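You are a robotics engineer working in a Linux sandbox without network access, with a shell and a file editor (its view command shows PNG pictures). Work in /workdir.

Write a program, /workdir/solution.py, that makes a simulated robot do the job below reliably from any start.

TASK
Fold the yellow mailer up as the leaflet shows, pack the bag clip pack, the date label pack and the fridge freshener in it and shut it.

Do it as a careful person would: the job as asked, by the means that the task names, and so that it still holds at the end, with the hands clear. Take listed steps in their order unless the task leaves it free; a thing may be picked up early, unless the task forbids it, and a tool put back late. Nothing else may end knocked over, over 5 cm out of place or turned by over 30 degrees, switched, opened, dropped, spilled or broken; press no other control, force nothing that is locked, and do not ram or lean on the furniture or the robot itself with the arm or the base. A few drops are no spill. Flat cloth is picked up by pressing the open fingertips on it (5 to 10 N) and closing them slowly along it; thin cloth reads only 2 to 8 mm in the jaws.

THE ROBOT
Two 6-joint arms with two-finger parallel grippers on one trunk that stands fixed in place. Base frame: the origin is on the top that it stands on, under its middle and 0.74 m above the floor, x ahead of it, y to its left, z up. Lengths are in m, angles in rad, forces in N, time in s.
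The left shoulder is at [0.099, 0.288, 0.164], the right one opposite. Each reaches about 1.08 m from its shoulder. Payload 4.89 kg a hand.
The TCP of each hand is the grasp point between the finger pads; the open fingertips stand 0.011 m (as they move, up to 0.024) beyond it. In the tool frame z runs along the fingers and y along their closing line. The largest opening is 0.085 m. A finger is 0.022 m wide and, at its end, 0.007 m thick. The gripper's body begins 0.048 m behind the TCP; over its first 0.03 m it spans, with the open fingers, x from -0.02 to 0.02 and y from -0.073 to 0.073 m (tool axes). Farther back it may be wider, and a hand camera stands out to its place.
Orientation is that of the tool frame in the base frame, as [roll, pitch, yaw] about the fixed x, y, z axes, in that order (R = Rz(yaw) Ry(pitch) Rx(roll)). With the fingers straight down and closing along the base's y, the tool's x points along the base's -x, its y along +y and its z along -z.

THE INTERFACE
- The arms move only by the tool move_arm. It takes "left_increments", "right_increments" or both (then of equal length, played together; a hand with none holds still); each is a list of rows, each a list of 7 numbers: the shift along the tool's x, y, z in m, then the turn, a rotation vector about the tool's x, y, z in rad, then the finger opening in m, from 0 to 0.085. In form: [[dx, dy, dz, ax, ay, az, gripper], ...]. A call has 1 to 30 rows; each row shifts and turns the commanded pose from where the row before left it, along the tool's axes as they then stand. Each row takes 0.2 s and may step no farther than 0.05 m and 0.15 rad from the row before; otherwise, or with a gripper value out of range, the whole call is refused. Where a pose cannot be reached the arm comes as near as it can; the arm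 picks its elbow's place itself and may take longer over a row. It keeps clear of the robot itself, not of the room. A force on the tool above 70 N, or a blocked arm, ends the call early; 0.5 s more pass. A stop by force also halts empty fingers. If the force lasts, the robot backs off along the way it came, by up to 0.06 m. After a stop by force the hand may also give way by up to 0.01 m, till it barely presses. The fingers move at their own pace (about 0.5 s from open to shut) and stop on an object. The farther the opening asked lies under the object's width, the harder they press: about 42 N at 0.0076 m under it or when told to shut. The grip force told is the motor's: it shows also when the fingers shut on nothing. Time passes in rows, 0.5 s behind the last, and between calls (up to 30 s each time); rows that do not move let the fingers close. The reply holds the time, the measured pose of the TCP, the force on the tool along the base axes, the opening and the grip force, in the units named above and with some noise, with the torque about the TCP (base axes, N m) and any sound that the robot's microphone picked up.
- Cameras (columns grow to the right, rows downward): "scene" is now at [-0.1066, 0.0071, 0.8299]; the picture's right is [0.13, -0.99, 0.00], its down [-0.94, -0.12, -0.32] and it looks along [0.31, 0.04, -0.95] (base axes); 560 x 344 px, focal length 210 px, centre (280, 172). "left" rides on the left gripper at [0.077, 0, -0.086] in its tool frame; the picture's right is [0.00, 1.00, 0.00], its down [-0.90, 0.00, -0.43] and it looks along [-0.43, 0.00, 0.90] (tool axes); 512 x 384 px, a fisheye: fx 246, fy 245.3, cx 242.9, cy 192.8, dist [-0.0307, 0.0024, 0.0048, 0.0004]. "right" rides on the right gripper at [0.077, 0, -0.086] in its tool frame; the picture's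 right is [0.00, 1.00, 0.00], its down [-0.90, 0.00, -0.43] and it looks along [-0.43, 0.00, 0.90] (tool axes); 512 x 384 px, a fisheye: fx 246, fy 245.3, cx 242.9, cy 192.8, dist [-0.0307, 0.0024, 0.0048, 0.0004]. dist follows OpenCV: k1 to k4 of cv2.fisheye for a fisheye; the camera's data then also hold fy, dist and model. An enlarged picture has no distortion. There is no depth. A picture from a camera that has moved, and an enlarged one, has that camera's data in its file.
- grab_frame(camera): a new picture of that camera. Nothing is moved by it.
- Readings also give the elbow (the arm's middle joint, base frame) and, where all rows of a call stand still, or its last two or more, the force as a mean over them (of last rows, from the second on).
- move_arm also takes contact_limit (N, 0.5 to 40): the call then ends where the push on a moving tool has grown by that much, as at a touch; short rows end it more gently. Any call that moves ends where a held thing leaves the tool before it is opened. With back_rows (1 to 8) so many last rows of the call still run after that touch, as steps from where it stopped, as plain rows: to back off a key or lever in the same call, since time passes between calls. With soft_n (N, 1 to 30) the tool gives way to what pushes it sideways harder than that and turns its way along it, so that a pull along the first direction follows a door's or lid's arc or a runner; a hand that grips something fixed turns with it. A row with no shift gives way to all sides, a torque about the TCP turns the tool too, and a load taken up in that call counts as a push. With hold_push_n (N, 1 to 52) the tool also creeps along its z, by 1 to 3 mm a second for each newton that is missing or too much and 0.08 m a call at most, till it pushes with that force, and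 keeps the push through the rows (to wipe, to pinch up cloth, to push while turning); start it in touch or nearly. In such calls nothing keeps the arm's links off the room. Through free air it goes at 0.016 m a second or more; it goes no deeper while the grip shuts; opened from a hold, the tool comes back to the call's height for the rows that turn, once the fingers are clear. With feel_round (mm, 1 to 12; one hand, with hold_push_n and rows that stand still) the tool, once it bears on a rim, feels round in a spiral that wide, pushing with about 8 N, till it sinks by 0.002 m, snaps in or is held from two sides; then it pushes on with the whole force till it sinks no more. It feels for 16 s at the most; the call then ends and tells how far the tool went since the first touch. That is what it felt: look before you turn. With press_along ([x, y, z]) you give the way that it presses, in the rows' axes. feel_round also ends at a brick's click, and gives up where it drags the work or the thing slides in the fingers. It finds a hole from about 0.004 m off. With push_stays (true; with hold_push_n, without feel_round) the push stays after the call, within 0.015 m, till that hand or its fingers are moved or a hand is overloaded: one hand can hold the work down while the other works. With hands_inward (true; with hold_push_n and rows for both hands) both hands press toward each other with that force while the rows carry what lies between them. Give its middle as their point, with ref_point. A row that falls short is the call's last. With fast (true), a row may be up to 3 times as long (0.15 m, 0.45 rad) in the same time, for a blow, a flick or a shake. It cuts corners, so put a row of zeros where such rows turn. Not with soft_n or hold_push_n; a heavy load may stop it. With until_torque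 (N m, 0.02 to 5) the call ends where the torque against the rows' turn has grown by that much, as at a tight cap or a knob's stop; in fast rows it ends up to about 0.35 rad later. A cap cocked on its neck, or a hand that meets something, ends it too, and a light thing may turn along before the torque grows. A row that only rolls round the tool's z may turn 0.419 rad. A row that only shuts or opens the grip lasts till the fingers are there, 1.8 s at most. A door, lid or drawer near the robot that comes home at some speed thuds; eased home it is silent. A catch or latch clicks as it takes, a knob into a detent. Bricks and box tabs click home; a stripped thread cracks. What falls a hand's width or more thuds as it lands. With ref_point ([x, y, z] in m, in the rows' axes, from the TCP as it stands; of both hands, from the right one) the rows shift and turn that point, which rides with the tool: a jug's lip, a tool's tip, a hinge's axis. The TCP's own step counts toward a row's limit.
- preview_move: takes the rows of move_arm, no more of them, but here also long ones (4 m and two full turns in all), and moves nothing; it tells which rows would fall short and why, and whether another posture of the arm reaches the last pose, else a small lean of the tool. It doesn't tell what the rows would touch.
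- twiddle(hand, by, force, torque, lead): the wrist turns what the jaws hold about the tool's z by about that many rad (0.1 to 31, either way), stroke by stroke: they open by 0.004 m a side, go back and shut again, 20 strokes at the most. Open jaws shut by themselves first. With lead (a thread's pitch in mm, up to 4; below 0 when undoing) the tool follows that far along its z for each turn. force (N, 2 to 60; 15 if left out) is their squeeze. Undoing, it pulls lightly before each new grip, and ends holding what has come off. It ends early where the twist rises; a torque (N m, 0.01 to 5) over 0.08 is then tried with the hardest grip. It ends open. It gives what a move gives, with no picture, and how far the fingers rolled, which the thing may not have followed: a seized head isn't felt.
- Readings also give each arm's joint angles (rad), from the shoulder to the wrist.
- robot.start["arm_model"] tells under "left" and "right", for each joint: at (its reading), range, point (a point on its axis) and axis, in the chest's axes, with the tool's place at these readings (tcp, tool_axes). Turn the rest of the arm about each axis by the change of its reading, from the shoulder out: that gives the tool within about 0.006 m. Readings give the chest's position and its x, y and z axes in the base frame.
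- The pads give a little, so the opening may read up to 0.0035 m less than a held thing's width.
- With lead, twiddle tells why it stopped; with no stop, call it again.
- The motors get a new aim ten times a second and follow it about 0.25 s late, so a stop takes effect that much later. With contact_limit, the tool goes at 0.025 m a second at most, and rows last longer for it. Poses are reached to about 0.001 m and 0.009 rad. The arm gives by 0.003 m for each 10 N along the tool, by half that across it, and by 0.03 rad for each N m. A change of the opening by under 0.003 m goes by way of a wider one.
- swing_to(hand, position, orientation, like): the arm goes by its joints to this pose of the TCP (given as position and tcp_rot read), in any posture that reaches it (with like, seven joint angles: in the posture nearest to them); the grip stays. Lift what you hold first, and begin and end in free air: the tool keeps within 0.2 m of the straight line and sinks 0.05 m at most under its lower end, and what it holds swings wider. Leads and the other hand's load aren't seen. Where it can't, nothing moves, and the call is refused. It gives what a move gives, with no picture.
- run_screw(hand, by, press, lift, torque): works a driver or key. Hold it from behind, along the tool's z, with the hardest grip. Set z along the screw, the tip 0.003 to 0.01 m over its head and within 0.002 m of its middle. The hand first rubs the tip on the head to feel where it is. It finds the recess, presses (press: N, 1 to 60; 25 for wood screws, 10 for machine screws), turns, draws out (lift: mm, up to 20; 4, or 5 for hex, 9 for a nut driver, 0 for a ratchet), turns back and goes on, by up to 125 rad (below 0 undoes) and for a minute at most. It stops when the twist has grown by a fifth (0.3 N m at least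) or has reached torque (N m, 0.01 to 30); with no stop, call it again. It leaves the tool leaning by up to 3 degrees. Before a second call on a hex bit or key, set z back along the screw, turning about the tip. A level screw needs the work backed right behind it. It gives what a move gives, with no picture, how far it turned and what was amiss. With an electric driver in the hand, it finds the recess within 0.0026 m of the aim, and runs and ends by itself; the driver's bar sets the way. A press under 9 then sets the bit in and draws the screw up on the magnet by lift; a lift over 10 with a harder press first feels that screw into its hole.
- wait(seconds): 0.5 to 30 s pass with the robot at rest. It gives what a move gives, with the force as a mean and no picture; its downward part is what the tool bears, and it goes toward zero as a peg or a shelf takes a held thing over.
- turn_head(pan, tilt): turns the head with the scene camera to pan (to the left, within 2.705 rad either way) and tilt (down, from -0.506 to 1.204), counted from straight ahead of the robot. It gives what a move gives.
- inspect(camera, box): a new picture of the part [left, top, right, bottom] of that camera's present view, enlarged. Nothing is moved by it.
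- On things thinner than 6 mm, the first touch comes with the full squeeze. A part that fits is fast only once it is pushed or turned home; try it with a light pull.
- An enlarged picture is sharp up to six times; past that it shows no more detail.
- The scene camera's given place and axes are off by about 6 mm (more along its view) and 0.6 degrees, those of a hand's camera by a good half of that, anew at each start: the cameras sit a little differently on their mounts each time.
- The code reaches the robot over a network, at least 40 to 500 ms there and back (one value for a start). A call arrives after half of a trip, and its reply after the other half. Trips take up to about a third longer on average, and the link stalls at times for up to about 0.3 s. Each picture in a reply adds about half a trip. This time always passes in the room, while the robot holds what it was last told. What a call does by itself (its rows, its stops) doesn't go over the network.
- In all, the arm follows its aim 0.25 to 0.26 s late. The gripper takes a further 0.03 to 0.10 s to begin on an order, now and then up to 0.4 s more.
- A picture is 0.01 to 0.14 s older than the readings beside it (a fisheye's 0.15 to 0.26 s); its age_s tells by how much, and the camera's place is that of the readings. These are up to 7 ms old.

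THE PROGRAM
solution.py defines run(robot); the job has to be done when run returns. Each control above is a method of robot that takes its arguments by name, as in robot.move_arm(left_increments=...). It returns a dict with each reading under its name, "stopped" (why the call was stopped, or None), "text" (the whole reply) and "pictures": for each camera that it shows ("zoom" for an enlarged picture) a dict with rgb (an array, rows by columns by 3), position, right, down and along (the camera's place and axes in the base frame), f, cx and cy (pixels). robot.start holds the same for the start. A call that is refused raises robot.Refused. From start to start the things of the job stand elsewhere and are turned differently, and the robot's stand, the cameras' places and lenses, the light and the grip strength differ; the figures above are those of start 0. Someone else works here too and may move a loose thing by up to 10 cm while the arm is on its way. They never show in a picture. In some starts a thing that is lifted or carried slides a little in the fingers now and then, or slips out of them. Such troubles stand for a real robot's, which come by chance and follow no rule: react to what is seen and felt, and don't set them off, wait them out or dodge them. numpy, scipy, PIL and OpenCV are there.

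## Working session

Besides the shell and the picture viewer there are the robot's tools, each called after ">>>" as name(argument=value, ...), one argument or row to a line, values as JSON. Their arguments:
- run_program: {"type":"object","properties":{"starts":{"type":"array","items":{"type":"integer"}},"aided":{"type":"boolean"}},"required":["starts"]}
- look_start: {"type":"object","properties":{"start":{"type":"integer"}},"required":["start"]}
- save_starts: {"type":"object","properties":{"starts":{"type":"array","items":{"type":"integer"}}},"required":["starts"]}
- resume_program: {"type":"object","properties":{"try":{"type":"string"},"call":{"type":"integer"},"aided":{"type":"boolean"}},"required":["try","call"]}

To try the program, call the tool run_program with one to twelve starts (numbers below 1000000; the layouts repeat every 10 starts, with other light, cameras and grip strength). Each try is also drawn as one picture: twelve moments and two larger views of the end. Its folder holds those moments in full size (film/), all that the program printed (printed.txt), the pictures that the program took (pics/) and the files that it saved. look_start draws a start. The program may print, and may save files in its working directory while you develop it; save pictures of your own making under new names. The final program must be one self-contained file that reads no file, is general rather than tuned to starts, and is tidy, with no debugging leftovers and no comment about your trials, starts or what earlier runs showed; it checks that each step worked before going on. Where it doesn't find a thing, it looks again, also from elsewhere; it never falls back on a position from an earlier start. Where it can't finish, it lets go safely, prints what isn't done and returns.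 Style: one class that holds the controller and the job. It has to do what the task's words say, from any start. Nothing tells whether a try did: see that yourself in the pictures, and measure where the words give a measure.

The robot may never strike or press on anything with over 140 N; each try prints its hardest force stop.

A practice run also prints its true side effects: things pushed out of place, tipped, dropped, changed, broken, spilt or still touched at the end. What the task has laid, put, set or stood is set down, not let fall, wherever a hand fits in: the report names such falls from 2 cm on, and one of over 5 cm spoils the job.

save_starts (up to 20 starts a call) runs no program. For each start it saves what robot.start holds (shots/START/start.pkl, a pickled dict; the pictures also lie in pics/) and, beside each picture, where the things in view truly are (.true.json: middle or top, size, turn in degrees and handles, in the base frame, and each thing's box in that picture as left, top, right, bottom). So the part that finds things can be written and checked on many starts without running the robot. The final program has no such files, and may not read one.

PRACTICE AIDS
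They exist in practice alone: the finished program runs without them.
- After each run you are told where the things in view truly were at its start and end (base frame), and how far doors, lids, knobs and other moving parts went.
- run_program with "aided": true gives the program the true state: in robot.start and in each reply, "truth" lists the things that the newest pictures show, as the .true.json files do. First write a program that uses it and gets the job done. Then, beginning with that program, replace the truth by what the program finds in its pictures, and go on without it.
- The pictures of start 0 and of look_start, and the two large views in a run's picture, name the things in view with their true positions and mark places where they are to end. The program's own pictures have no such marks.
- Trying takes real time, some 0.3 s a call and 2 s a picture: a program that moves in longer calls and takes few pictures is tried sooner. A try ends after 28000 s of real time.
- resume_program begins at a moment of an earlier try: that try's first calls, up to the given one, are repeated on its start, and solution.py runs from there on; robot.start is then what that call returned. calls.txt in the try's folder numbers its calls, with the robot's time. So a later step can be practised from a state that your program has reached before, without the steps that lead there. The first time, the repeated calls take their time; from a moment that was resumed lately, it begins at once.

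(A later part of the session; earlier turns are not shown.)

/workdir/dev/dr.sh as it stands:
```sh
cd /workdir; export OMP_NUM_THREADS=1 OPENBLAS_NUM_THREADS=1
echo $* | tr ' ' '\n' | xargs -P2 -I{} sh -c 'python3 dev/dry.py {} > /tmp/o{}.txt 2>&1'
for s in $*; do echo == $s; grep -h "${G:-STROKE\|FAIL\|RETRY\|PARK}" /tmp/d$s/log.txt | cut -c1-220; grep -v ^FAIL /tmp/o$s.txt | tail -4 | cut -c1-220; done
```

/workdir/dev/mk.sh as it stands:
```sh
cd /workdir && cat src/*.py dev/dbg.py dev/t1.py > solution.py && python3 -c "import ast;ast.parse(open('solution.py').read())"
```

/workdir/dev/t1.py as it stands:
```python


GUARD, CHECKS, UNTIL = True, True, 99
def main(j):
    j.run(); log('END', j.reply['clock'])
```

```bash
cd /workdir; cat src/20_packs.py src/60_job.py
```

```text
    # ---- Taking up and setting down a pack ----

    @staticmethod
    def grasp_pose(name, place, style, base=0.0):
        """The hand round a pack that lies at this place and height. style: camera's end, lean along and across."""
        end, along, across = style
        tool = turn(UP, place[2]) @ turn(X, across) @ leaning(X, along, end * X)
        width = PACKS[name][1]
        low = 0.003 + PAD[0] * abs(np.sin(np.radians(along))) + width / 2 * abs(np.sin(np.radians(across)))
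        return np.array([place[0], place[1], base + low]) + tips_short(width) * tool[:, 2], tool, width + 0.022

    @staticmethod
    def backed(pose, distance):
        return pose[0] - distance * pose[1][:, 2], pose[1], pose[2]

    def rest_poses(self, hand):
        """Where a hand can wait; the first is the usual one."""
        side = 1 if hand == "left" else -1
        spots = ((0.36, 0.40, 0.38), (0.20, 0.78, 0.45), (-0.05, 0.80, 0.45), (0.35, 0.05, 0.42), (0.10, 0.10, 0.42))
        return [(np.array([x, side * y, z]), axes(-UP, unit((0.06 - x, side * (0.42 - y), 0))), self.opening[hand])
                for x, y, z in spots]

    def room_at(self, hand, poses):
        """The room on these poses with the other hand waiting at the best place, and that place."""
        best = (-1.0, None)
        for wait in self.rest_poses(OTHER[hand]):
            room = self.room_for(hand, poses, self.arm(OTHER[hand], wait))
            if room > best[0]:
                best = (room, wait)
            if room > 0.012:
                break
        return best

    def grasp_room(self, hand, name, place, style):
        pose = self.grasp_pose(name, place, style)
        others = [pack_points(*pack) for pack in self.packs.items() if pack[0] != name]
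        room, wait = self.room_at(hand, [pose, self.backed(pose, 0.06)])
        if others and room > -1:
            room = min(room, point_gap(self.arm(hand, pose), np.concatenate(others)))
        return room, wait

    def holds(self, hand, name):
        return abs(self.reply[hand + "_gripper_width"] + 0.001 - PACKS[name][1]) < 0.005

    def take(self, hand, name, style):
        """Pick a pack up from the table. Returns whether the hand has it."""
        place = self.packs[name]
        self.make_way(hand, self.grasp_room(hand, name, place, style)[1])
        self.travel(hand, self.backed(self.grasp_pose(name, place, style), 0.06))
        if not self.look_at_pack(hand, name) or np.abs((self.packs[name] - place) / (0.02, 0.02, 20)).max() > 1:
            return False
        pose = self.grasp_pose(name, self.packs[name], style)
        self.go(hand, self.backed(pose, 0.035), self.backed(pose, 0.024), step=0.02)
        if self.move({hand: [pose]}, contact_limit=8) and self.measured(hand)[0][2] > pose[0][2] + 0.005:
            self.go(hand, self.backed(pose, 0.06))
            return False
        self.go(hand, self.shifted(hand, 0, PACKS[name][1] - 0.008))
        if self.holds(hand, name):
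            self.carried = hand
            self.move({hand: [self.shifted(hand, 0.045 * UP)]}, step=0.015)
        if self.holds(hand, name):
            self.taken = (name, self.packs.pop(name), pose)
            return True
        self.carried = None
        self.go(hand, self.shifted(hand, 0, pose[2]))
        self.go(hand, self.backed(pose, 0.06))
        return False

    def set_down(self, hand, name, pose, spread=0.022, rise=0.06):
        """Lower the pack in the hand till it lies at this pose, let go and draw back."""
        tip, tool, squeeze = pose[0], pose[1], self.opening[hand]
        self.move({hand: [(tip + 0.010 * UP, tool, squeeze)] * 2}, step=0.012)
        if self.holds(hand, name):
            self.move({hand: [(tip - 0.008 * UP, tool, squeeze)]}, step=0.003, contact_limit=4)
        done = self.holds(hand, name) and abs(self.measured(hand)[0][2] - tip[2]) < 0.0075
        self.carried = None
        self.go(hand, self.shifted(hand, 0, PACKS[name][1] + spread))
        self.go(hand, self.backed(self.shifted(hand, 0), rise), step=0.02)
        return done

    def put_back(self, hand):
        name, place, pose = self.taken
        if self.carry(hand, name, pose[0] + 0.045 * UP, pose[1]) and self.set_down(hand, name, pose):
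            self.packs[name] = place

    def grasps(self, name, place, leans=(0,), least=0.008):
        """Each (hand, style) that can take a pack at this place, the roomiest and most upright first."""
        if nearest(pack_points(name, place), BASES) < 0.145:
            return []
        found = []
        for hand in HANDS:
            for style in [(end, along, 0) for end in (1, -1) for along in leans]:
                room = self.grasp_room(hand, name, place, style)[0]
                if room > least:
                    found.append((min(room, 0.025) - 0.0003 * abs(style[1]) + 0.005 * (place[1] > 0) * (hand == "left"), hand, style))
        return [grasp[1:] for grasp in sorted(found, reverse=True)]

    def free_spots(self, name):
        """Spots on the table that are clear of the other packs and the fixed things, the nearest first."""
        near, far, right, left = self.table
        taken = np.concatenate([pack_points(*pack) for pack in self.packs.items() if pack[0] != name] + [self.room])
        spots = [np.array([x, y, 0]) for x in np.arange(near + 0.06, far - 0.06, 0.025) for y in np.arange(right + 0.08, left - 0.08, 0.025)]
        spots = [spot for spot in spots if nearest(spot[None], taken) > 0.10 and np.hypot(*spot[:2]) > 0.115
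                 and nearest(spot[None], BASES) > 0.19]
        return sorted(spots, key=lambda spot: np.linalg.norm(spot[:2] - self.packs[name][:2]))

    def parking(self, name, keep_free):
        """A hand, a grasp and a place for putting a pack aside, or None."""
        spots = [spot for spot in self.free_spots(name) if nearest(spot[None], keep_free) > 0.08]
        spots.sort(key=lambda spot: abs(spot[1]) + 0.5 * abs(spot[0] - 0.1) + 0.3 * np.linalg.norm(spot[:2] - self.packs[name][:2]))
        for hand, style in self.grasps(name, self.packs[name], (0, 15, -15, 30, -30)):
            waiting = self.arm(OTHER[hand], self.grasp_room(hand, name, self.packs[name], style)[1])
            for spot in spots:
                for goal in [spot + (0, 0, angle) for angle in range(0, 360, 45)]:
                    if all(self.room_for(hand, [self.grasp_pose(name, goal, way, height)], waiting) > 0.015
                           for way in (style, (style[0], 0, 0)) for height in (0, 0.05)):
                        return hand, style, goal
        return None

    def drag_pack(self, name, keep_free):
        """With a fingertip on it, slide a pack that no hand gets round to a spot where one does."""
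        place, height = self.packs[name], PACKS[name][2]
        points = pack_points(name, place)
        lying = np.concatenate([pack_points(*pack) for pack in self.packs.items() if pack[0] != name]
                               + [self.obstacles(lowest=0.0, packs=False)])

        def cost(spot):
            way = np.concatenate([points + (spot - place) * (share, share, 0) for share in np.linspace(0.15, 1, 10)])
            blocked = nearest(way, lying) < 0.009 or nearest(way, BASES) < min(0.1, nearest(points, BASES)) or nearest(way, MAST[0][:1]) < 0.06
            return np.linalg.norm((spot - place)[:2]) + blocked + 0.15 * (nearest(way[-len(points):], keep_free) < 0.03)

        for spot in sorted(self.free_spots(name)[:120], key=cost):
            goal = np.array([spot[0], spot[1], place[2]])
            if np.linalg.norm((goal - place)[:2]) < 0.03 or not self.grasps(name, goal, least=0.015):
                continue
            for lean in (8, 22, 40):
                options = []
                for hand in HANDS:
                    for toward in range(0, 360, 45):
                        for camera in (toward + 90, toward - 90, toward + 180):
                            tool = leaning(heading(toward), lean, heading(camera))
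                            top = height + sum(half * abs(tool[2, i]) for i, half in enumerate(PAD))
                            poses = [(np.array([at[0], at[1], top + rise]), tool, 0.0) for at, rise in ((place, 0.04), (place, 0), (goal, 0), (goal, 0.04))]
                            options.append((*self.room_at(hand, poses), hand, poses))
                room, wait, hand, poses = max(options, key=lambda option: option[0])
                if room > 0.012:
                    self.make_way(hand, wait)
                    self.travel(hand, poses[0])
                    if self.look_at_pack(hand, name) and np.linalg.norm((self.packs[name] - place)[:2]) < 0.02:
                        self.press(hand, (poses[1][0] + (self.packs[name] - place) * (1, 1, 0), *poses[1][1:]), 9)
                        self.move({hand: [self.shifted(hand, (goal - self.packs[name]) * (1, 1, 0))] * 2}, step=0.012)
                        self.release(hand, 0.05)
                        self.packs[name] = goal
                        if self.look_at_pack(hand, name):
                            return
                    self.find_packs()
                    return
        raise Failed(f"no hand can get at the {name}")

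    def put_aside(self, keep_free):
        """Move the packs that lie where the blank has to go."""
        for _ in range(10):
            in_the_way = [name for name, place in self.packs.items() if nearest(pack_points(name, place), keep_free) < 0.015]
            if not in_the_way:
                return
            plans = [(name, self.parking(name, keep_free)) for name in in_the_way]
            name, plan = min(plans, key=lambda each: each[1] is None)
            if plan is None:
                self.drag_pack(name, keep_free)
                continue
            hand, style, goal = plan
            if self.take(hand, name, style):
                pose = self.grasp_pose(name, goal, style)
                if self.carry(hand, name, pose[0] + 0.045 * UP, pose[1]) and self.set_down(hand, name, pose):
                    self.packs[name] = goal
                    continue
            self.find_packs()
        raise Failed("the packs could not be put out of the blank's way")

    def carry(self, hand, name, tip, tool):
        """Take the pack in the hand to a pose. Returns whether the hand still has it."""
        try:
            self.travel(hand, (tip, tool, self.opening[hand]))
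        except Failed:
            if self.holds(hand, name):
                raise
        if not self.holds(hand, name):
            self.carried = None
        return bool(self.carried)

    # ---- Sliding the flat blank ----

    def blank_route(self):
        """A way for the blank to the place for its first folds that keeps clear of the fixed things."""
        ways = []
        for laps in (-360, 0, 360):
            goal = FOR_WALLS + (0, 0, laps)
            for middle in (None, (0.21, 0.06), (0.21, -0.02), (0.21, 0.12)):
                between = [] if middle is None else [np.array([*middle, self.place[2]]), np.array([*middle, goal[2]])]
                route = route_between(self.place, *between, goal)
                swept = np.concatenate([placed(FLAT_POINTS, place) for place in route[1::2]])
                low = self.room[self.room[:, 2] < 0.03]
                cost = len(route) + 3000 * max(0, 0.03 - nearest(low, swept) if len(low) else 0)
                cost += 15 * sum(nearest(pack_points(*pack), swept) < 0.015 for pack in self.packs.items())
                ways.append((cost, route))
        return min(ways, key=lambda way: way[0])[1]

    def stroke(self, route):
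        """The poses of both hands, far apart on the blank, that take it as far as possible along its route."""
        near, far = self.table[:2]
        spots = [np.array([side * x, y, 0]) for side in (1, -1) for x, y in
                 ((0.218, 0), (0.14, 0), (0.124, -0.088), (0.124, 0.088), (0.122, 0.19), (0.06, -0.093), (0.05, 0.272),
                  (0.06, 0.093), (0.06, 0))]
        marks = [*range(0, len(route) - 1, 3), len(route) - 1]
        reaches = {hand: [] for hand in HANDS}
        for hand in HANDS:
            away = self.arm(OTHER[hand], self.rest_poses(OTHER[hand])[2])
            for spot, tool in [(spot, leaning(X, lean, -X)) for spot in spots for lean in (8, 25)]:
                path, arms = [(placed(spot, place) + PAD[0] * abs(tool[2, 0]) * UP, tool, 0.0) for place in route], []
                for pose in [path[index] for index in marks]:
                    if not near + 0.02 < pose[0][0] < far - 0.02 or self.room_for(hand, [pose], away) < 0.008:
                        break
                    arms.append(self.arm(hand, pose))
                reaches[hand].append((path, arms))
        best = (0, None)
        for (left, left_arms), (right, right_arms) in [(a, b) for a in reaches["left"] for b in reaches["right"]]:
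            apart, count = min(0.34, np.linalg.norm(left[0][0] - right[0][0])), 0
            if apart < 0.19 or left[0][0][1] < right[0][0][1] - 0.05:
                continue
            for index, one, two in zip(marks, left_arms, right_arms):
                if (capsule_gaps(one, two) - OTHER_MARGIN).min() < 0.015:
                    break
                count = index + 1
            worth = (count + 3) * apart ** 2 - 0.01 * (left[0][0][2] + right[0][0][2]) / PAD[0]
            if count > 1 and worth > best[0]:
                best = (worth, {"left": left[:count], "right": right[:count]})
        if best[1] is None:
            raise Failed("the hands find no hold on the blank to slide it")
        return best[1]

    def slide_blank(self):
        """With a fingertip of each hand pressed on it, slide and turn the blank to the place for its first folds."""
        for _ in range(14):
            off = self.place - FOR_WALLS
            if np.hypot(*off[:2]) < 0.008 and abs((off[2] + 180) % 360 - 180) < 3:
                return
            route = self.blank_route()
            self.put_aside(np.concatenate([placed(FLAT_POINTS, place) for place in
                                           (*route[::2], *route_between(FOR_WALLS, FOR_RIGHT, FOR_LEFT)[::3])]))
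            paths = self.stroke(route)

            def level(pose, height):
                return pose[0] + height * UP, pose[1], 0.0

            self.approach({hand: level(paths[hand][0], 0.035) for hand in HANDS})
            self.confirm()
            self.go_both({hand: [level(paths[hand][0], z) for z in (0.015, 0.006, 0.002, -0.001, -0.003)] for hand in HANDS})
            depth = {hand: -0.003 - np.clip((20 - self.force(hand)[2]) / STIFFNESS, -0.002, 0.004) for hand in HANDS}
            self.move({hand: [level(pose, depth[hand]) for pose in paths[hand][:1] + paths[hand] + paths[hand][-1:]] for hand in HANDS})
            self.go_both({hand: [self.shifted(hand, 0.01 * UP), self.shifted(hand, 0.06 * UP)] for hand in HANDS})
            self.place = route[len(paths["left"]) - 1].copy()
            self.locate()
        raise Failed("the blank could not be slid to where both hands reach it")

    # ---- The job ----

    def lay_out(self):
        self.slide_blank()
        self.calibrate()

    def persist(self, stage, *arguments):
        """Do a stage; where a step of it goes wrong, draw back, look again and go on from what is seen."""
        for tries in range(6):
            try:
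                if tries:
                    self.draw_back()
                    if stage != self.survey:
                        self.locate()
                return stage(*arguments)
            except (Failed, self.robot.Refused) as trouble:
                reason = trouble
                self.note("RETRY", trouble)
        raise Failed(reason)

    def let_go(self):
        """Let go of everything and take both hands clear."""
        for hand in HANDS:
            try:
                if self.pinches(hand):
                    self.unpinch(hand)
                self.draw_back()
                self.travel(hand, self.rest_poses(hand)[0])
            except (Failed, self.robot.Refused) as trouble:
                print(f"The {hand} hand stays where it is: {trouble}")

    def run(self):
        stages = [("finding the things", self.survey), ("laying the blank out", self.lay_out),
                  ("the front wall", self.front_wall), ("the back wall", self.back_wall),
                  ("the right side wall", self.side_wall, 1), ("the left side wall", self.side_wall, -1),
                  *[(f"packing the {name}", self.pack_in, name) for name in PACKS], ("shutting the lid", self.shut)]
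        try:
            while stages:
                self.persist(*stages[0][1:])
                stages.pop(0)
            print("The mailer is folded, packed and shut.")
        except Failed as trouble:
            print(f"Not done: {', '.join(stage[0] for stage in stages)} ({trouble}).")
        self.let_go()
```

```bash
cd /workdir; cat dev/dbg.py dev/dry.py; (sh dev/mk.sh; sh dev/dr.sh 0 2 3 4 9 6 7 8 > /tmp/dr_all.txt 2>&1 &) 
```

```text
import os, pickle, copy, sys, time
np.set_printoptions(precision=4, suppress=True, linewidth=200)
LOG = open('log.txt', 'w'); STATES = open('state.pkl', 'wb')
def log(*a): print(*a, file=LOG, flush=True)
START = int(os.path.basename(os.getcwd()).split('start')[-1].split('_')[0]) if 'start' in os.getcwd() else int(os.environ.get('START', 5))
TABLES = {0:(-.33,.39,-.62,.72),1:(-.38,.34,-.58,.77),2:(-.33,.39,-.63,.72),3:(-.33,.39,-.63,.72),4:(-.33,.39,-.63,.72),9:(-.38,.34,-.67,.68),
          5:(-.10,.61,-.72,.62),6:(-.10,.62,-.82,.53),7:(-.14,.58,-.87,.48),8:(-.10,.62,-.82,.53)}
LEAF={0:(-.06,.443,81),1:(-.073,.51,78),2:(-.072,.425,80.5),3:(-.055,.43,84),4:(-.075,.48,79.5),9:(-.068,.40,84),5:(.334,-.43,259),6:(.373,-.478,258),7:(.253,-.595,256),8:(.35,-.548,259.5)}
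def crease_key(n):
    w = n.split()[2:]
    s = {'right': 1, 'left': -1}.get(w[0])
    if s is None: return {'front wall': 'front', 'back wall': 'back', 'lid': 'lid', 'tuck flap': 'flap'}.get(' '.join(w))
    return ({'outer wall': 'outer', 'wall top': 'top', 'inner wall': 'inner', 'front ear': 'front ear', 'back ear': 'back ear', 'lid wing': 'wing'}[' '.join(w[1:])], s)
def short(k): return k if isinstance(k, str) else ('R' if k[1] > 0 else 'L') + ''.join(x[0] for x in k[0].split()) + ('' if ' ' in k[0] else k[0][1:3])
class Dev(MailerJob):
    KEEP = 'aim opening place creases packs room table'.split()
    verbose = True
    def __init__(s, robot):
        super().__init__(robot); s.S = {}; s.n = 0
    def truth_room(s):
        sys.path.insert(0, '/workdir/dev'); from room import room_points
        s.table = TABLES[START % 10]; s.walls = (min(s.table[0], -.3), max(s.table[1], .55) + .02)
        face = leaflet_face(np.linspace(-0.215, 0.215, 12), np.linspace(0.005, 0.31, 8))
        s.room = placed(np.concatenate([face, face[::2] * (1, -0.25, 1) + (0, 0.195, 0)]), LEAF[START % 10])
    def resume(s, run):
        S = {}; f = open('/workdir/runs/%s/state.pkl' % run, 'rb')
        try:
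            while True: k, v = pickle.load(f); S[k] = v
        except EOFError: pass
        k = min(S, key=lambda t: abs(t - s.reply['clock']))
        log('resumed', k, s.reply['clock']); s.__dict__.update(S[k]); s.overview = s.view('scene')
    def save(s):
        pickle.dump((s.reply['clock'], s.state()), STATES); STATES.flush()
    def mark(s, name):
        s.save(); log('#### MARK', name, 'clock', s.reply['clock'])
    def loc(s, p): return turn(UP, -s.place[2]) @ (p - (s.place[0], s.place[1], 0))
    def move(s, paths, step=0.045, goes_on=3, **o):
        if goes_on < 3: log('   (going on)')
        r = super().move(paths, step, goes_on, **o)
        import traceback; caller = [f.name for f in traceback.extract_stack()[::-1] if f.name not in ('move', 'go', 'go_both', 'follow')][0]
        if s.verbose or r:
            for h, poses in paths.items():
                p, R = s.measured(h); M = turn(UP, -s.place[2])
                snd = [l for l in s.reply['text'].split('\n') if not l.startswith(('left', 'right', 'clock', 'chest', 'head', 'truth', 'stops so far', 'stopped'))]
                log('%.1f' % s.reply['clock'], caller, h[0], np.round(s.loc(p) * 1000).astype(int), 'e', np.round(M @ (p - poses[-1][0]) * 1000, 1), 'F', np.round(M @ s.force(h)).astype(int),
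                    'w%.1f' % (s.reply[h + '_gripper_width'] * 1000) + ('/%.0fN' % s.reply[h + '_grip_force'] if 1.5 < s.reply[h + '_grip_force'] and s.reply[h + '_gripper_width'] > .0008 else ''), ('H%s' % np.round(M @ s.force(OTHER[h])).astype(int) if len(paths) == 1 and np.linalg.norm(s.force(OTHER[h])) > 2 else ''), (str(r)[15:300 if s.n < 1 else 60] if r else ''), *[x[:120] for x in snd], *([s.reply['text'].split('out of reach')[1][:220]] if r == 'out of reach' else []))
        s.n += bool(r); s.save()
        return r
    def parking(s, name, free):
        r = super().parking(name, free); log('PARK', name, r); return r
    def drag_pack(s, name, free):
        a = s.packs[name].copy(); super().drag_pack(name, free); log('PARK drag', name, a, s.packs.get(name))
    def stroke(s, route):
        r = super().stroke(route); log('STROKE', s.place, len(r['left']), len(route), [(np.round(s.loc(p[0][0]) * 1000), p[0][1][0, 2].round(1)) for p in r.values()]); return r
    frozen = False
    def take_aim(s, h):
        if not s.frozen: super().take_aim(h)
    def note(s, *a):
        import traceback; log('  note', *a, [f.name for f in traceback.extract_tb(a[-1].__traceback__)][1:] if isinstance(a[-1], Exception) else '')
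    def truth(s, *cams):
        T = {}
        for c in cams:
            for t in s.robot.grab_frame(camera=c).get('truth', []): T[t['name']] = t
        return T
    def show(s, T, tag):
        o = []
        for n, t in T.items():
            if 'now' in t and abs(t['now']) > 1.4: o.append('%s=%.0f' % (short(crease_key(n)), t['now']))
            elif n == 'yellow mailer': o.insert(0, 'M%s/%s/t%s' % (np.round(s.loc(np.array(t['centre'])) * 1000), t['yaw'], t['tilt']))
        log('  TRUTH', tag, *o)
    def check(s, tag, *cams):
        if CHECKS and 'truth' in s.robot.start: s.show(s.truth(*(cams or ('left', 'right'))), tag)
    T = {}; shots = []; count = 0
    def view(s, camera, box=None):
        reply = s.robot.grab_frame(camera=camera) if box is None else s.robot.inspect(camera=camera, box=box)
        pic = reply['pictures'][camera if box is None else 'zoom']
        for t in reply.get('truth', []): Dev.T[t['name']] = t
        Dev.shots.append((camera, {**pic, 'rgb': cv2.imencode('.png', pic['rgb'])[1]}, {k: v for k, v in s.reply.items() if k[:4] in ('left', 'righ')}, dict(s.opening), box))
        return s.view_of(camera, pic)
    def state(s): return copy.deepcopy({k: v for k, v in s.__dict__.items() if k not in ('robot', 'reply', 'S', 'n', 'random', 'overview', 'verbose')})
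    def record(s, kind, f, *a):
        outer = (Dev.T, Dev.shots); Dev.T, Dev.shots = {}, []; before = s.state(); Dev.count += 1; number = Dev.count; t = time.process_time()
        try: return f(*a)
        finally:
            os.makedirs('looks', exist_ok=True)
            pickle.dump(dict(kind=kind, args=a, before=before, after=s.state(), shots=Dev.shots, truth=Dev.T, clock=s.reply['clock']), open('looks/%03d_%s.pkl' % (number, kind), 'wb'))
            s.report(kind, number, a, before, time.process_time() - t)
    def true_place(s, T):
        m = T['yellow mailer']; yaw = m['yaw']
        return np.array([m['centre'][0], m['centre'][1], s.place[2] + (yaw - s.place[2] + 180) % 360 - 180])
    def report(s, kind, number, a, before, cpu):
        T = Dev.T; o = []
        if kind in ('locate', 'calibrate', 'confirm') and 'yellow mailer' in T:
            e = (s.place - s.true_place(T)) * (1000, 1000, 1); o.append('err %s' % e.round(1))
            bad = {crease_key(n): t['now'] for n, t in T.items() if 'now' in t and abs(t['now'] - s.creases[crease_key(n)]) > 2.5}
            o += ['%s%+.0f' % (short(k), s.creases[k] - v) for k, v in bad.items()]
            if GUARD and kind == 'locate':
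                if np.abs(e / ((3.5, 3.5, 2) if s.calibrated else (10, 10, 3))).max() > 1: s.place = s.true_place(T); o.append('OVERRIDE place')
                for k, v in bad.items():
                    if abs(v - s.creases[k]) > 6: s.creases[k] = v; o.append('OVERRIDE ' + short(k))
        if kind in ('survey', 'find_packs', 'look_at_pack'):
            for n in PACKS if kind != 'look_at_pack' else a[1:]:
                if n in T and n in s.packs: e = s.packs[n] - (*T[n]['centre'][:2], T[n]['yaw']); o.append('%s %s' % (n[:3], np.round([e[0] * 1000, e[1] * 1000, (e[2] + 90) % 180 - 90], 1)))
                elif n not in s.packed: o.append(n[:3] + (' ?' if n in s.packs else ' NOT FOUND'))
        if kind == 'survey': o += [np.round(s.table, 2), np.round(s.walls, 2), s.room[:1]]
        if kind == 'calibrate': o += [(c, np.round(m * (1000, 1000, 1000, 1, 1, 1), 1)) for c, m in s.mounts.items()]
        log('  LOOK', number, kind, 'clock', s.reply['clock'], 'pics', len(Dev.shots), 'cpu %.0f' % cpu, *s.last, *o); s.last = ()
        if kind == 'locate':
            if T: s.show(T, 'locate')
            else: log('  SEEN', s.place, *['%s=%.0f' % (short(k), v) for k, v in s.creases.items() if abs(v) > 1.4])
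        s.save()
    last = ()
    def fit(s, *a):
        r = super().fit(*a); s.last = ['share %.2f' % r.share] + ['%s~%.1f' % (short(k), r.spread[k]) for k in s.loose]; return r
    def locate(s): return s.record('locate', super().locate)
    def confirm(s): return s.record('confirm', super().confirm)
    def calibrate(s): return s.record('calibrate', super().calibrate)
    def find_packs(s): return s.record('find_packs', super().find_packs)
    def look_at_pack(s, *a): return s.record('look_at_pack', super().look_at_pack, *a)
    def spot_packs(s, views, names):
        r = super().spot_packs(views, names)
        log('  spot', len(views), [(n[:3], s.packs[n].round(3), match(views, pack_template(n), s.packs[n][None])[0].round(1)) for n in names if n in s.packs]); return r
    def find_leaflet(s, views):
        r = super().find_leaflet(views); log('  leaflet', r); return r
    def find_table(s, views, far):
        pickle.dump(dict(shots=Dev.shots, truth=Dev.T, far=far), open('survey.pkl', 'wb')); return super().find_table(views, far)
    stage = 0
    def persist(s, stage, *a):
        Dev.called = getattr(Dev, 'called', -1) + 1
        if Dev.called < s.stage: return
        if Dev.called > UNTIL: raise SystemExit
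        s.stage = Dev.called; s.mark('%d %s %s' % (Dev.called, stage.__name__, a))
        return super().persist(stage, *a)
    def seed(s):
        s.truth_room()
        d = pickle.load(open('/workdir/dev/layouts.pkl', 'rb'))[START % 10]
        s.place = np.array(d['yellow mailer']); s.packs = {n: np.array(d.get(n, (.195, .426, 0))) for n in PACKS}


def run(robot):
    j = Dev(robot)
    try: main(j)
    except SystemExit: log('STOPPED AS ASKED')
    except Exception as e:
        import traceback; log('FAIL', repr(e), [(f.name, f.lineno) for f in traceback.extract_tb(e.__traceback__)][1:]); print('FAIL', repr(e))
"""kinematic dry run: python3 dev/dry.py START"""
import os,sys,pickle
os.environ['START']=sys.argv[1]; os.makedirs('/tmp/d'+sys.argv[1],exist_ok=True); os.chdir('/tmp/d'+sys.argv[1])
exec(open('/workdir/solution.py').read())
class Fake:
    def __init__(s):
        s.start=pickle.load(open('/workdir/shots/%d/start.pkl'%(START%10),'rb')); s.now=dict(s.start); s.job=None; s.calls=0
    def move_arm(s,**k):
        n=dict(s.now); n['stopped']=None; n['text']=''; s.calls+=1; worst=(9,)
        count=0
        for h in HANDS:
            rows=k.get(h+'_increments')
            if not rows: continue
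            p=np.array(n[h+'_position']); R=Rotation.from_euler('xyz',n[h+'_tcp_rot']).as_matrix(); count=len(rows)
            for r in rows:
                assert np.linalg.norm(r[:3])<=0.05 and np.linalg.norm(r[3:6])<=0.15,r
                p=p+R@r[:3]; R=R@Rotation.from_rotvec(r[3:6]).as_matrix(); q=joints_for(h,p+TIP*R[:,2],R)
                assert q is not None
                if len([1 for x in HANDS if k.get(x+'_increments')])==1:
                    c=s.job.clearances(h,q,r[6],s.job.arm(OTHER[h]),np.concatenate([s.job.room,[[0,0,0]]]))[:5]
                    worst=min(worst,(round(c.min(),3),'lim self mast other room'.split()[c.argmin()],h))
            n[h+'_position']=p; n[h+'_tcp_rot']=Rotation.from_matrix(R).as_euler('xyz'); n[h+'_joint angles']=np.insert(q,2,0); n[h+'_gripper_width']=r[6]
            n[h+'_wrist_force']=[0,0,0]
        if worst[0]<0.005: print('  tight',n['clock'],[f.name for f in __import__('traceback').extract_stack()[::-1] if f.name not in ('move','go','go_both','follow','move_arm')][:2],worst)
        n['clock']=round(n['clock']+0.2*count+0.8,2); s.now=n; return n
    def grab_frame(s,**k): return {}
    class Refused(Exception): pass
Dev.holds=lambda s,h,n: True
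def press(s,h,pose,newtons=26): s.go(h,pose); s.reply[h+'_wrist_force']=[0,0,newtons]
Dev.press=press
Dev.bear_down=Dev.lean_on=Dev.confirm=Dev.check=Dev.find_packs=lambda s,*a: None
Dev.take_aim=lambda s,h: None
Dev.save=lambda s: None
Dev.look_at_pack=lambda s,*a: True
def locate(s): s.loose=()
Dev.locate=locate
def squeeze(s,h,t): s.go(h,s.shifted(h,0,0.0)); s.reply[h+'_gripper_width']=t; s.clicks+=0
Dev.squeeze=squeeze
_pin=MailerJob.pinches
Dev.pinches=lambda s,h: (1 if h=='right' else -1) in s.locked and s.opening[h]==0 and abs(s.loc(s.aim[h][0])-s.side_grip(1 if h=='right' else -1)[0]).max()<.006
_ex=MailerJob.expect
Dev.expect=staticmethod(lambda c,t: None if 'click' in t or 'agree' in t else _ex(c,t))
Dev.view=Dev.close_up=lambda s,*a: None
Dev.mailer_views=lambda s: []
Dev.fit=lambda s,*a: SimpleNamespace(place=s.place,share=1,mounts=s.mounts)
edges_found=lambda *a: np.ones(1)
Dev.calibrate=MailerJob.calibrate
def survey(s):
    s.go_both({hand: [s.shifted(hand, (-0.04, 0, 0.40 - s.aim[hand][0][2]))] for hand in HANDS}); s.look_around=lambda: []
    s.seed(); g=s.lookouts()
    for _ in range(int(os.environ.get('LOOKS',2))): next(g)
Dev.survey=survey
_sd=MailerJob.set_down
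Dev.set_down=lambda s,*a: _sd(s,*a) or True
_i=Dev.__init__
def init(s,robot): _i(s,robot); robot.job=s
Dev.__init__=init
F=Fake(); t=time.time()
try: run(F)
finally: print('clock',F.now['clock'],'calls',F.calls,'cpu %.1f'%(time.time()-t),F.job.place,{k[:4]:v for k,v in F.job.packs.items()})
```

```bash
cd /workdir; cat src/30_fold.py src/50_lid.py
```

```text
    # ---- Holding the mailer down ----

    def on_top(self, point, tool, opening=0.0):
        """The tips resting on a level face, round this point of the mailer."""
        rise = PAD[0] * abs(tool[2, 0]) + (PAD[1] + opening / 2) * abs(tool[2, 1])
        return self.at(point + rise * UP + (opening > 0) * tips_short(opening) * tool[:, 2], tool, opening)

    def press(self, hand, pose, newtons=26):
        """From just above it, press the tips on a spot."""
        tip, tool, opening = pose
        depth = min(newtons, 26) / STIFFNESS
        self.go(hand, *[(tip + height * UP, tool, opening) for height in (0.012, 0.004, 0.0, -0.5 * depth, -depth)])
        self.bear_down(hand, newtons)

    def bear_down(self, hand, newtons):
        for _ in range(4):
            missing = newtons - self.force(hand)[2]
            if missing < 0.15 * newtons:
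                return
            self.go(hand, self.shifted(hand, -UP * min(0.005, 1.1 * missing / STIFFNESS)))
        if self.force(hand)[2] < 0.5 * newtons:
            raise Failed(f"the {hand} hand finds nothing to press on")

    def release(self, hand, rise=0.03):
        """Lift the tips off; open ones have been spread by the push and so are told to open a little."""
        opening = self.opening[hand] and min(0.085, self.reply[hand + "_gripper_width"] + 0.005)
        tip, tool = self.measured(hand)
        self.move({hand: [(tip + 0.002 * UP, tool, opening)]})
        self.go(hand, self.shifted(hand, rise * UP))

    def best_path(self, hand, options, other):
        """Of several ways to do a step, given in the mailer's axes, the one with the most room."""
        paths = [[self.at(*pose) for pose in path] for path in options]
        return max(paths, key=lambda path: self.room_for(hand, path[::3] + path[-1:], self.arm(OTHER[hand], other)))

    def hold_and_approach(self, holder, hold, start, newtons=26):
        """Hold the mailer with one hand, with the other one ready to begin. No hold: it pinches its side wall."""
        if hold is None:
            self.pinch_side(holder)
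        if hold is None or self.force(holder)[2] > 0.4 * newtons and np.linalg.norm((self.measured(holder)[0] - hold[0])[:2]) < 0.012:
            self.travel(OTHER[holder], start)
            if hold is not None:
                self.bear_down(holder, newtons)
            return
        for hand in HANDS:
            if self.force(hand)[2] > 5:
                self.release(hand)
        self.approach({holder: (hold[0] + 0.03 * UP, *hold[1:]), OTHER[holder]: start})
        self.confirm()
        self.press(holder, hold, newtons)

    def follow(self, hand, path, **options):
        self.go(hand, *[self.at(*pose) for pose in path], **options)

    def draw_back(self):
        """Let go of the card and take the hands up, but for one that holds a finished side wall."""
        for hand in HANDS:
            if self.pinches(hand):
                continue
            if self.carried == hand:
                self.put_back(hand)
            if self.force(hand)[2] > 5:
                self.release(hand)
            if self.opening[hand] < 0.02 and self.reply[hand + "_gripper_width"] > 0.0015:
                self.move({hand: [self.shifted(hand, 0, 0.045)]})
            if self.aim[hand][0][2] < 0.16:
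                self.move({hand: [self.backed(self.shifted(hand, 0), max(0.04, 0.13 - self.aim[hand][0][2]))]}, step=0.015)

    def lean_on(self, hand, out, newtons, most):
        """Creep inward till the fingers push with this force; an edge has to be met within most."""
        tip, tool = self.aim[hand]
        for _ in range(4):
            self.go(hand, *[self.shifted(hand, 0)] * 9, hold_push_n=newtons, press_along=(tool.T @ -out).tolist())
            if (tip - self.aim[hand][0]) @ out > most:
                break
            if self.force(hand) @ out > newtons - 2.5:
                return
        raise Failed("the fingers missed the edge of the card")

    def scoop(self, hand, hold, hinge, out, length, top, cameras):
        """Take a flat panel's edge up by the friction of a pad, so that it stays a little off the table."""
        frame = turn(UP, self.place[2])
        angles, outward = np.linspace(0.06 / length, top, int(top * length / 0.9) + 2), frame @ out
        ways = [[pad_on_edge(hinge, out, angle, length, leaning(out, 6, camera)) for angle in angles] for camera in cameras]
        tip, tool, opening = self.best_path(hand, ways, hold)[0]
        self.hold_and_approach(OTHER[hand], hold, (tip + 0.005 * outward + 0.035 * UP, tool, opening), 32)
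        self.go(hand, *[(tip + 0.005 * outward + height * UP, tool, opening) for height in (0.012, 0.004, 0.001, -0.001)])
        for _ in range(4):
            if not 1.5 < self.force(hand)[2] < 5 and self.measured(hand)[0][2] > tip[2] - 0.005:
                self.go(hand, self.shifted(hand, UP * (self.force(hand)[2] - 3.5) / 2500))
        self.lean_on(hand, outward, 12, 0.016)
        off = self.aim[hand][0] - tip
        for low, high in zip(angles, angles[1:]):
            shares = np.linspace(0, 1, 11)[1:] ** 1.5 if low == angles[0] else np.array([0.12, 0.3, 0.55, 0.8, 1.0])
            poses = [self.at(*pad_on_edge(hinge, out, angle, length, frame.T @ tool)) for angle in low + shares * (high - low)]
            self.go(hand, *[(at + off, tool, opening) for at, _, _ in poses])
            if self.force(hand) @ outward < 1.8:
                break
            radial = np.cos(np.radians(high)) * outward + np.sin(np.radians(high)) * UP
            off = off + 0.00015 * (self.force(hand) @ radial - 11) * outward
        self.go(hand, self.shifted(hand, 0.008 * outward), self.shifted(hand, 0.025 * outward + 0.02 * UP))

    def free_edge(self, panel, point, hinge, out):
        """Angle and distance from a crease to the underside of a free edge, as the card now stands."""
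        rotation, shift = panel_frames((0, 0, 0), self.creases)[panel]
        chord = rotation @ point + shift - hinge - CARD / 2 * UP
        return np.degrees(np.arctan2(chord[2], chord @ out)), np.hypot(chord[2], chord @ out)

    def edge_height(self, panel, point):
        return outer_face(self.creases, panel, *point[:2])[0][2]

    def under_edge(self, hinge, out, angle, length, tool):
        """How far the tips can reach past an edge and still clear the table."""
        room = on_edge(hinge, out, angle, length, tool)[2] - PAD[0] * abs(tool[2, 0]) - 0.002
        if room < 0.003:
            raise Failed("the card lies too flat for a finger to get under it")
        return min(0.022, room / -tool[2, 2])

    # ---- Front and back walls ----

    def work_line(self):
        """Where across the blank the left hand fits in between the mast and its own base."""
        return max(0.026, self.place[1] - 0.123)

    def hold_floor(self):
        return self.on_top(np.array([self.work_line() + 0.004, 0.034, CARD]), leaning(unit(X + Y), 25, unit(X + Y)))

    def scoop_end(self, end):
        """Lift the edge of the front wall (end -1) or of the tuck flap (end 1) off the table."""
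        length, top = (WALL, 48) if end < 0 else (FLAP_END - LID, 39)
        self.loose = ("front",) if end < 0 else ("lid", "flap")
        self.scoop("left", self.hold_floor(), np.array([self.work_line(), -HALF_Y if end < 0 else LID, 0]), end * Y, length, top, (X, -X))
        self.creases.update({"front": 20} if end < 0 else {"lid": 8})
        self.locate()

    def hold_side(self):
        return self.on_top(np.array([0.205, 0, CARD]), leaning(X, 12, X), 0.062)

    def overhangs(self):
        return self.at(FLAP_END * Y, np.eye(3))[0][0] > self.table[1] + 0.04

    def raise_back(self):
        """Swing back wall, lid and flap up by the flap's edge, without sliding on it, so that the lid stays straight."""
        hinge, outward = np.array([0.055, HALF_Y, 0]), turn(UP, self.place[2]) @ Y
        start, length = self.free_edge("flap", FLAP_END * Y, hinge, Y)

        def tool(angle):
            return leaning(Y, 40 if self.overhangs() else np.interp(angle, (28, 70), (8, 35)), -Y)

        overlap = 0.025 if self.overhangs() else self.under_edge(hinge, Y, start, length, tool(start))
        first = self.at(on_edge(hinge, Y, start, length, tool(start), overlap), tool(start))
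        self.hold_and_approach("right", self.hold_side(), self.backed((first[0] + 0.01 * outward, *first[1:]), 0.05))
        self.loose = ("back", "lid", "flap")
        self.go("left", *[self.backed((first[0] + 0.01 * outward, *first[1:]), back) for back in (0.008, 0)])
        if self.overhangs():
            self.go("left", first)
        else:
            self.lean_on("left", outward, 5, 0.03)
        off = self.aim["left"][0] - first[0]
        poses = [self.at(on_edge(hinge, Y, angle, length - 0.0025 * min(1, (angle - start) / 12), tool(angle), overlap), tool(angle))
                 for angle in start + (58 - start) * np.linspace(0, 1, 26)[1:] ** 1.3]
        self.go("left", *[(tip + off, *rest) for tip, *rest in poses])
        self.check("rising", "left")
        radius = length - overlap + 0.003
        self.follow("left", [(on_panel(hinge, Y, angle, radius + 0.00006 * (angle - 60), tool(angle)), tool(angle)) for angle in range(64, 137, 6)])
        self.check("up", "left")
        self.follow("left", [(on_panel(hinge, Y, angle, radius, tool(angle)), tool(angle)) for angle in range(124, 63, -12)] +
                    [(on_panel(hinge, Y, 56, length + 0.03, tool(90)), tool(90))])
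        self.creases["back"] = 62
        self.locate()
        self.expect(self.creases["back"] > 40, "the back wall has not come up")

    def fold_back(self):
        hinge, start = np.array([0.08, HALF_Y, 0]), self.creases["back"]
        angles = [start - 10, *np.linspace(start, 124, 8), *OVERFOLD]
        tools = [leaning(Y, np.interp(angle, (70, 140), (46, 30)), Y) for angle in angles]
        poses = [self.at(on_panel(hinge, Y, angle, overfold_radius(angle), tool), tool) for angle, tool in zip(angles, tools)]
        self.hold_and_approach("right", self.hold_side(), self.backed(poses[0], 0.05))
        self.bear_down("right", 38)
        self.loose = ("back", "lid", "flap")
        self.go("left", *poses, step=0.02)
        self.check("over", "left")
        self.go("left", *poses[-4::-2], poses[0], self.backed(poses[0], 0.05), step=0.025)
        self.creases.update(back=74, lid=0)
        self.locate()
        self.expect(self.creases["back"] > 62, "the back wall does not stay up")

    def fold_front(self):
        hinge, tool = np.array([self.work_line(), -HALF_Y, 0]), leaning(-Y, 28, -Y)
        start = self.creases["front"]
        overlap = min(0.014, self.under_edge(hinge, -Y, start, WALL, tool))
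        first = on_edge(hinge, -Y, start, WALL, tool, overlap) - 0.012 * Y
        self.hold_and_approach("right", self.hold_floor(), self.at(first + 0.04 * UP, tool))
        self.bear_down("right", 40)
        self.loose = ("front",)
        rising = [(on_edge(hinge, -Y, angle, WALL - 0.002, tool, overlap), tool) for angle in np.arange(start, 60, 8)]
        over = [(on_panel(hinge, -Y, angle, min(overfold_radius(angle), 0.063), tool), tool) for angle in (*range(65, 125, 10), *OVERFOLD)]
        self.follow("left", [(first, tool)] + rising + over, step=0.012)
        self.check("over", "left")
        self.follow("left", over[-4::-2] + over[:1] + [(over[0][0] + 0.06 * UP, tool)], step=0.02)
        self.creases["front"] = 80
        self.locate()
        self.expect(self.creases["front"] > 70, "the front wall does not stay up")

    def front_wall(self):
        self.bring_to(FOR_WALLS)
        if self.creases["front"] < 14:
            self.scoop_end(-1)
        self.fold_front()

    def back_wall(self):
        self.bring_to(FOR_WALLS)
        if self.creases["back"] < 40:
            if not self.overhangs() and self.edge_height("flap", FLAP_END * Y) < 0.012:
                self.scoop_end(1)
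            self.raise_back()
        self.fold_back()

    # ---- Packing ----

    def stand_free(self):
        """Have the box stand in the middle, held by neither hand."""
        self.bring_to(FOR_LID, 0.03)
        for hand in filter(self.pinches, HANDS):
            self.unpinch(hand)

    def in_mailer(self, hand, name, top):
        """Whether the camera of a hand above the mailer shows this pack in it."""
        inside = placed(grid(np.linspace(-0.085, 0.085, 35), np.linspace(-0.05, 0.05, 21), [top]), self.place)
        return (kinds_at(self.view(hand), inside) == PACK_COLOURS[name]).mean() > 0.02

    def pack_in(self, name):
        """Lay a pack in the middle of the box, on those that lie there."""
        self.stand_free()
        height = CARD + sum(PACKS[other][2] for other in self.packed)
        if name not in self.packs:
            self.find_packs()
        if not self.grasps(name, self.packs[name]):
            self.put_aside(pack_points(name, self.packs[name]))
        options = self.grasps(name, self.packs[name])
        self.expect(options, f"no hand gets round the {name}")
        hand, style = options[0]
        if not self.take(hand, name, style):
            self.find_packs()
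            raise Failed(f"the {name} was not taken up")

        def pose_in_box():
            middle = self.at(0.005 * Y, np.eye(3))[0]
            turns = (-90 * style[0],) if PACKS[name][0] < 0.09 else (0, 180)
            return max((self.grasp_pose(name, (*middle[:2], self.place[2] + angle), style, height) for angle in turns),
                       key=lambda pose: self.room_at(hand, [pose])[0])

        for _ in range(3):
            pose, before = pose_in_box(), self.place
            self.make_way(hand, self.room_at(hand, [pose, self.backed(pose, 0.1)])[1])
            self.expect(self.carry(hand, name, pose[0] + (0.10 - height) * UP, pose[1]), f"the {name} has slipped out")
            found = self.fit_place(self.mailer_views())
            self.place = found.place if found.share > 0.45 else before
            if np.abs((self.place - before) / (0.006, 0.006, 4)).max() < 1:
                break
        laid = self.set_down(hand, name, pose, 0.012, 0.11 - height)
        self.expect(laid or self.in_mailer(hand, name, height + PACKS[name][2]), f"the {name} is not in the mailer")
        self.packed.append(name)

    # ---- Shutting ----

    def hold_rim(self, side):
        tool = leaning(side * X, 20, side * X)
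        return self.at(np.array([side * 0.1045, -0.014, 0.076]) + tips_short(0.05) * tool[:, 2], tool, 0.05)

    def fold_wing(self, side):
        hand = HANDS[side > 0]
        path = [self.at(*pose) for pose in wing_path(side, self.creases, 165)]
        self.hold_and_approach(OTHER[hand], self.hold_rim(-side), self.backed(path[0], 0.05), 18)
        self.loose = (("wing", side),)
        self.go(hand, *path, path[-1], step=0.014)
        self.check("wing", hand)
        self.go(hand, *path[-3:11:-2], self.backed(path[12], 0.06), step=0.02)
        self.creases["wing", side] = 90
        self.locate()
        self.expect(self.creases["wing", side] > 83, "a wing of the lid does not stay in")

    def fold_flap(self):
        path = [self.at(*pose) for pose in flap_path(self.creases, X)]
        self.hold_and_approach("right", self.hold_rim(1), self.backed((*path[0][:2], 0.06), 0.06), 18)
        self.loose = ("flap",)
        self.go("left", (*path[0][:2], 0.06), (*path[0][:2], 0.04), step=0.02)
        self.squeeze("left", CARD)
        self.go("left", *path[1:], path[-1], step=0.01)
        self.check("flap", "left")
        self.go("left", *path[-2:7:-1])
        self.go("left", self.shifted("left", 0, 0.05))
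        self.go("left", self.backed(self.shifted("left", 0), 0.06))
        self.creases["flap"] = 52
        self.locate()
        self.expect(self.creases["flap"] > 40, "the tuck flap does not stay bent")

    def lower_lid(self):
        path = [self.at(*pose) for pose in closing_path(self.creases, -X)]
        self.hold_and_approach("right", self.hold_rim(1), self.backed(path[0], 0.04), 18)
        self.loose = ("lid", "flap")
        for part in (path[:13], path[13:22], path[22:31], path[31:]):
            self.go("left", *part, part[-1], step=0.01)
            self.check("closing", "left")
        self.go("left", self.shifted("left", -0.004 * UP))
        self.go("left", self.shifted("left", 0.02 * UP), self.shifted("left", 0.10 * UP), step=0.005)
        self.release("right", 0.1)
        self.creases.update(back=90, lid=90, flap=88)
        self.loose = ("lid",)
        self.locate()
        self.expect(self.creases["back"] + self.creases["lid"] > 174, "the lid does not stay shut")

    def shut(self):
        """Wings and tuck flap bent, then the lid lowered with them inside."""
        self.locate()
        self.stand_free()
        for side in (1, -1):
            if self.creases["wing", side] < 83:
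                self.fold_wing(side)
        if self.creases["flap"] < 40:
            self.fold_flap()
        self.lower_lid()
```

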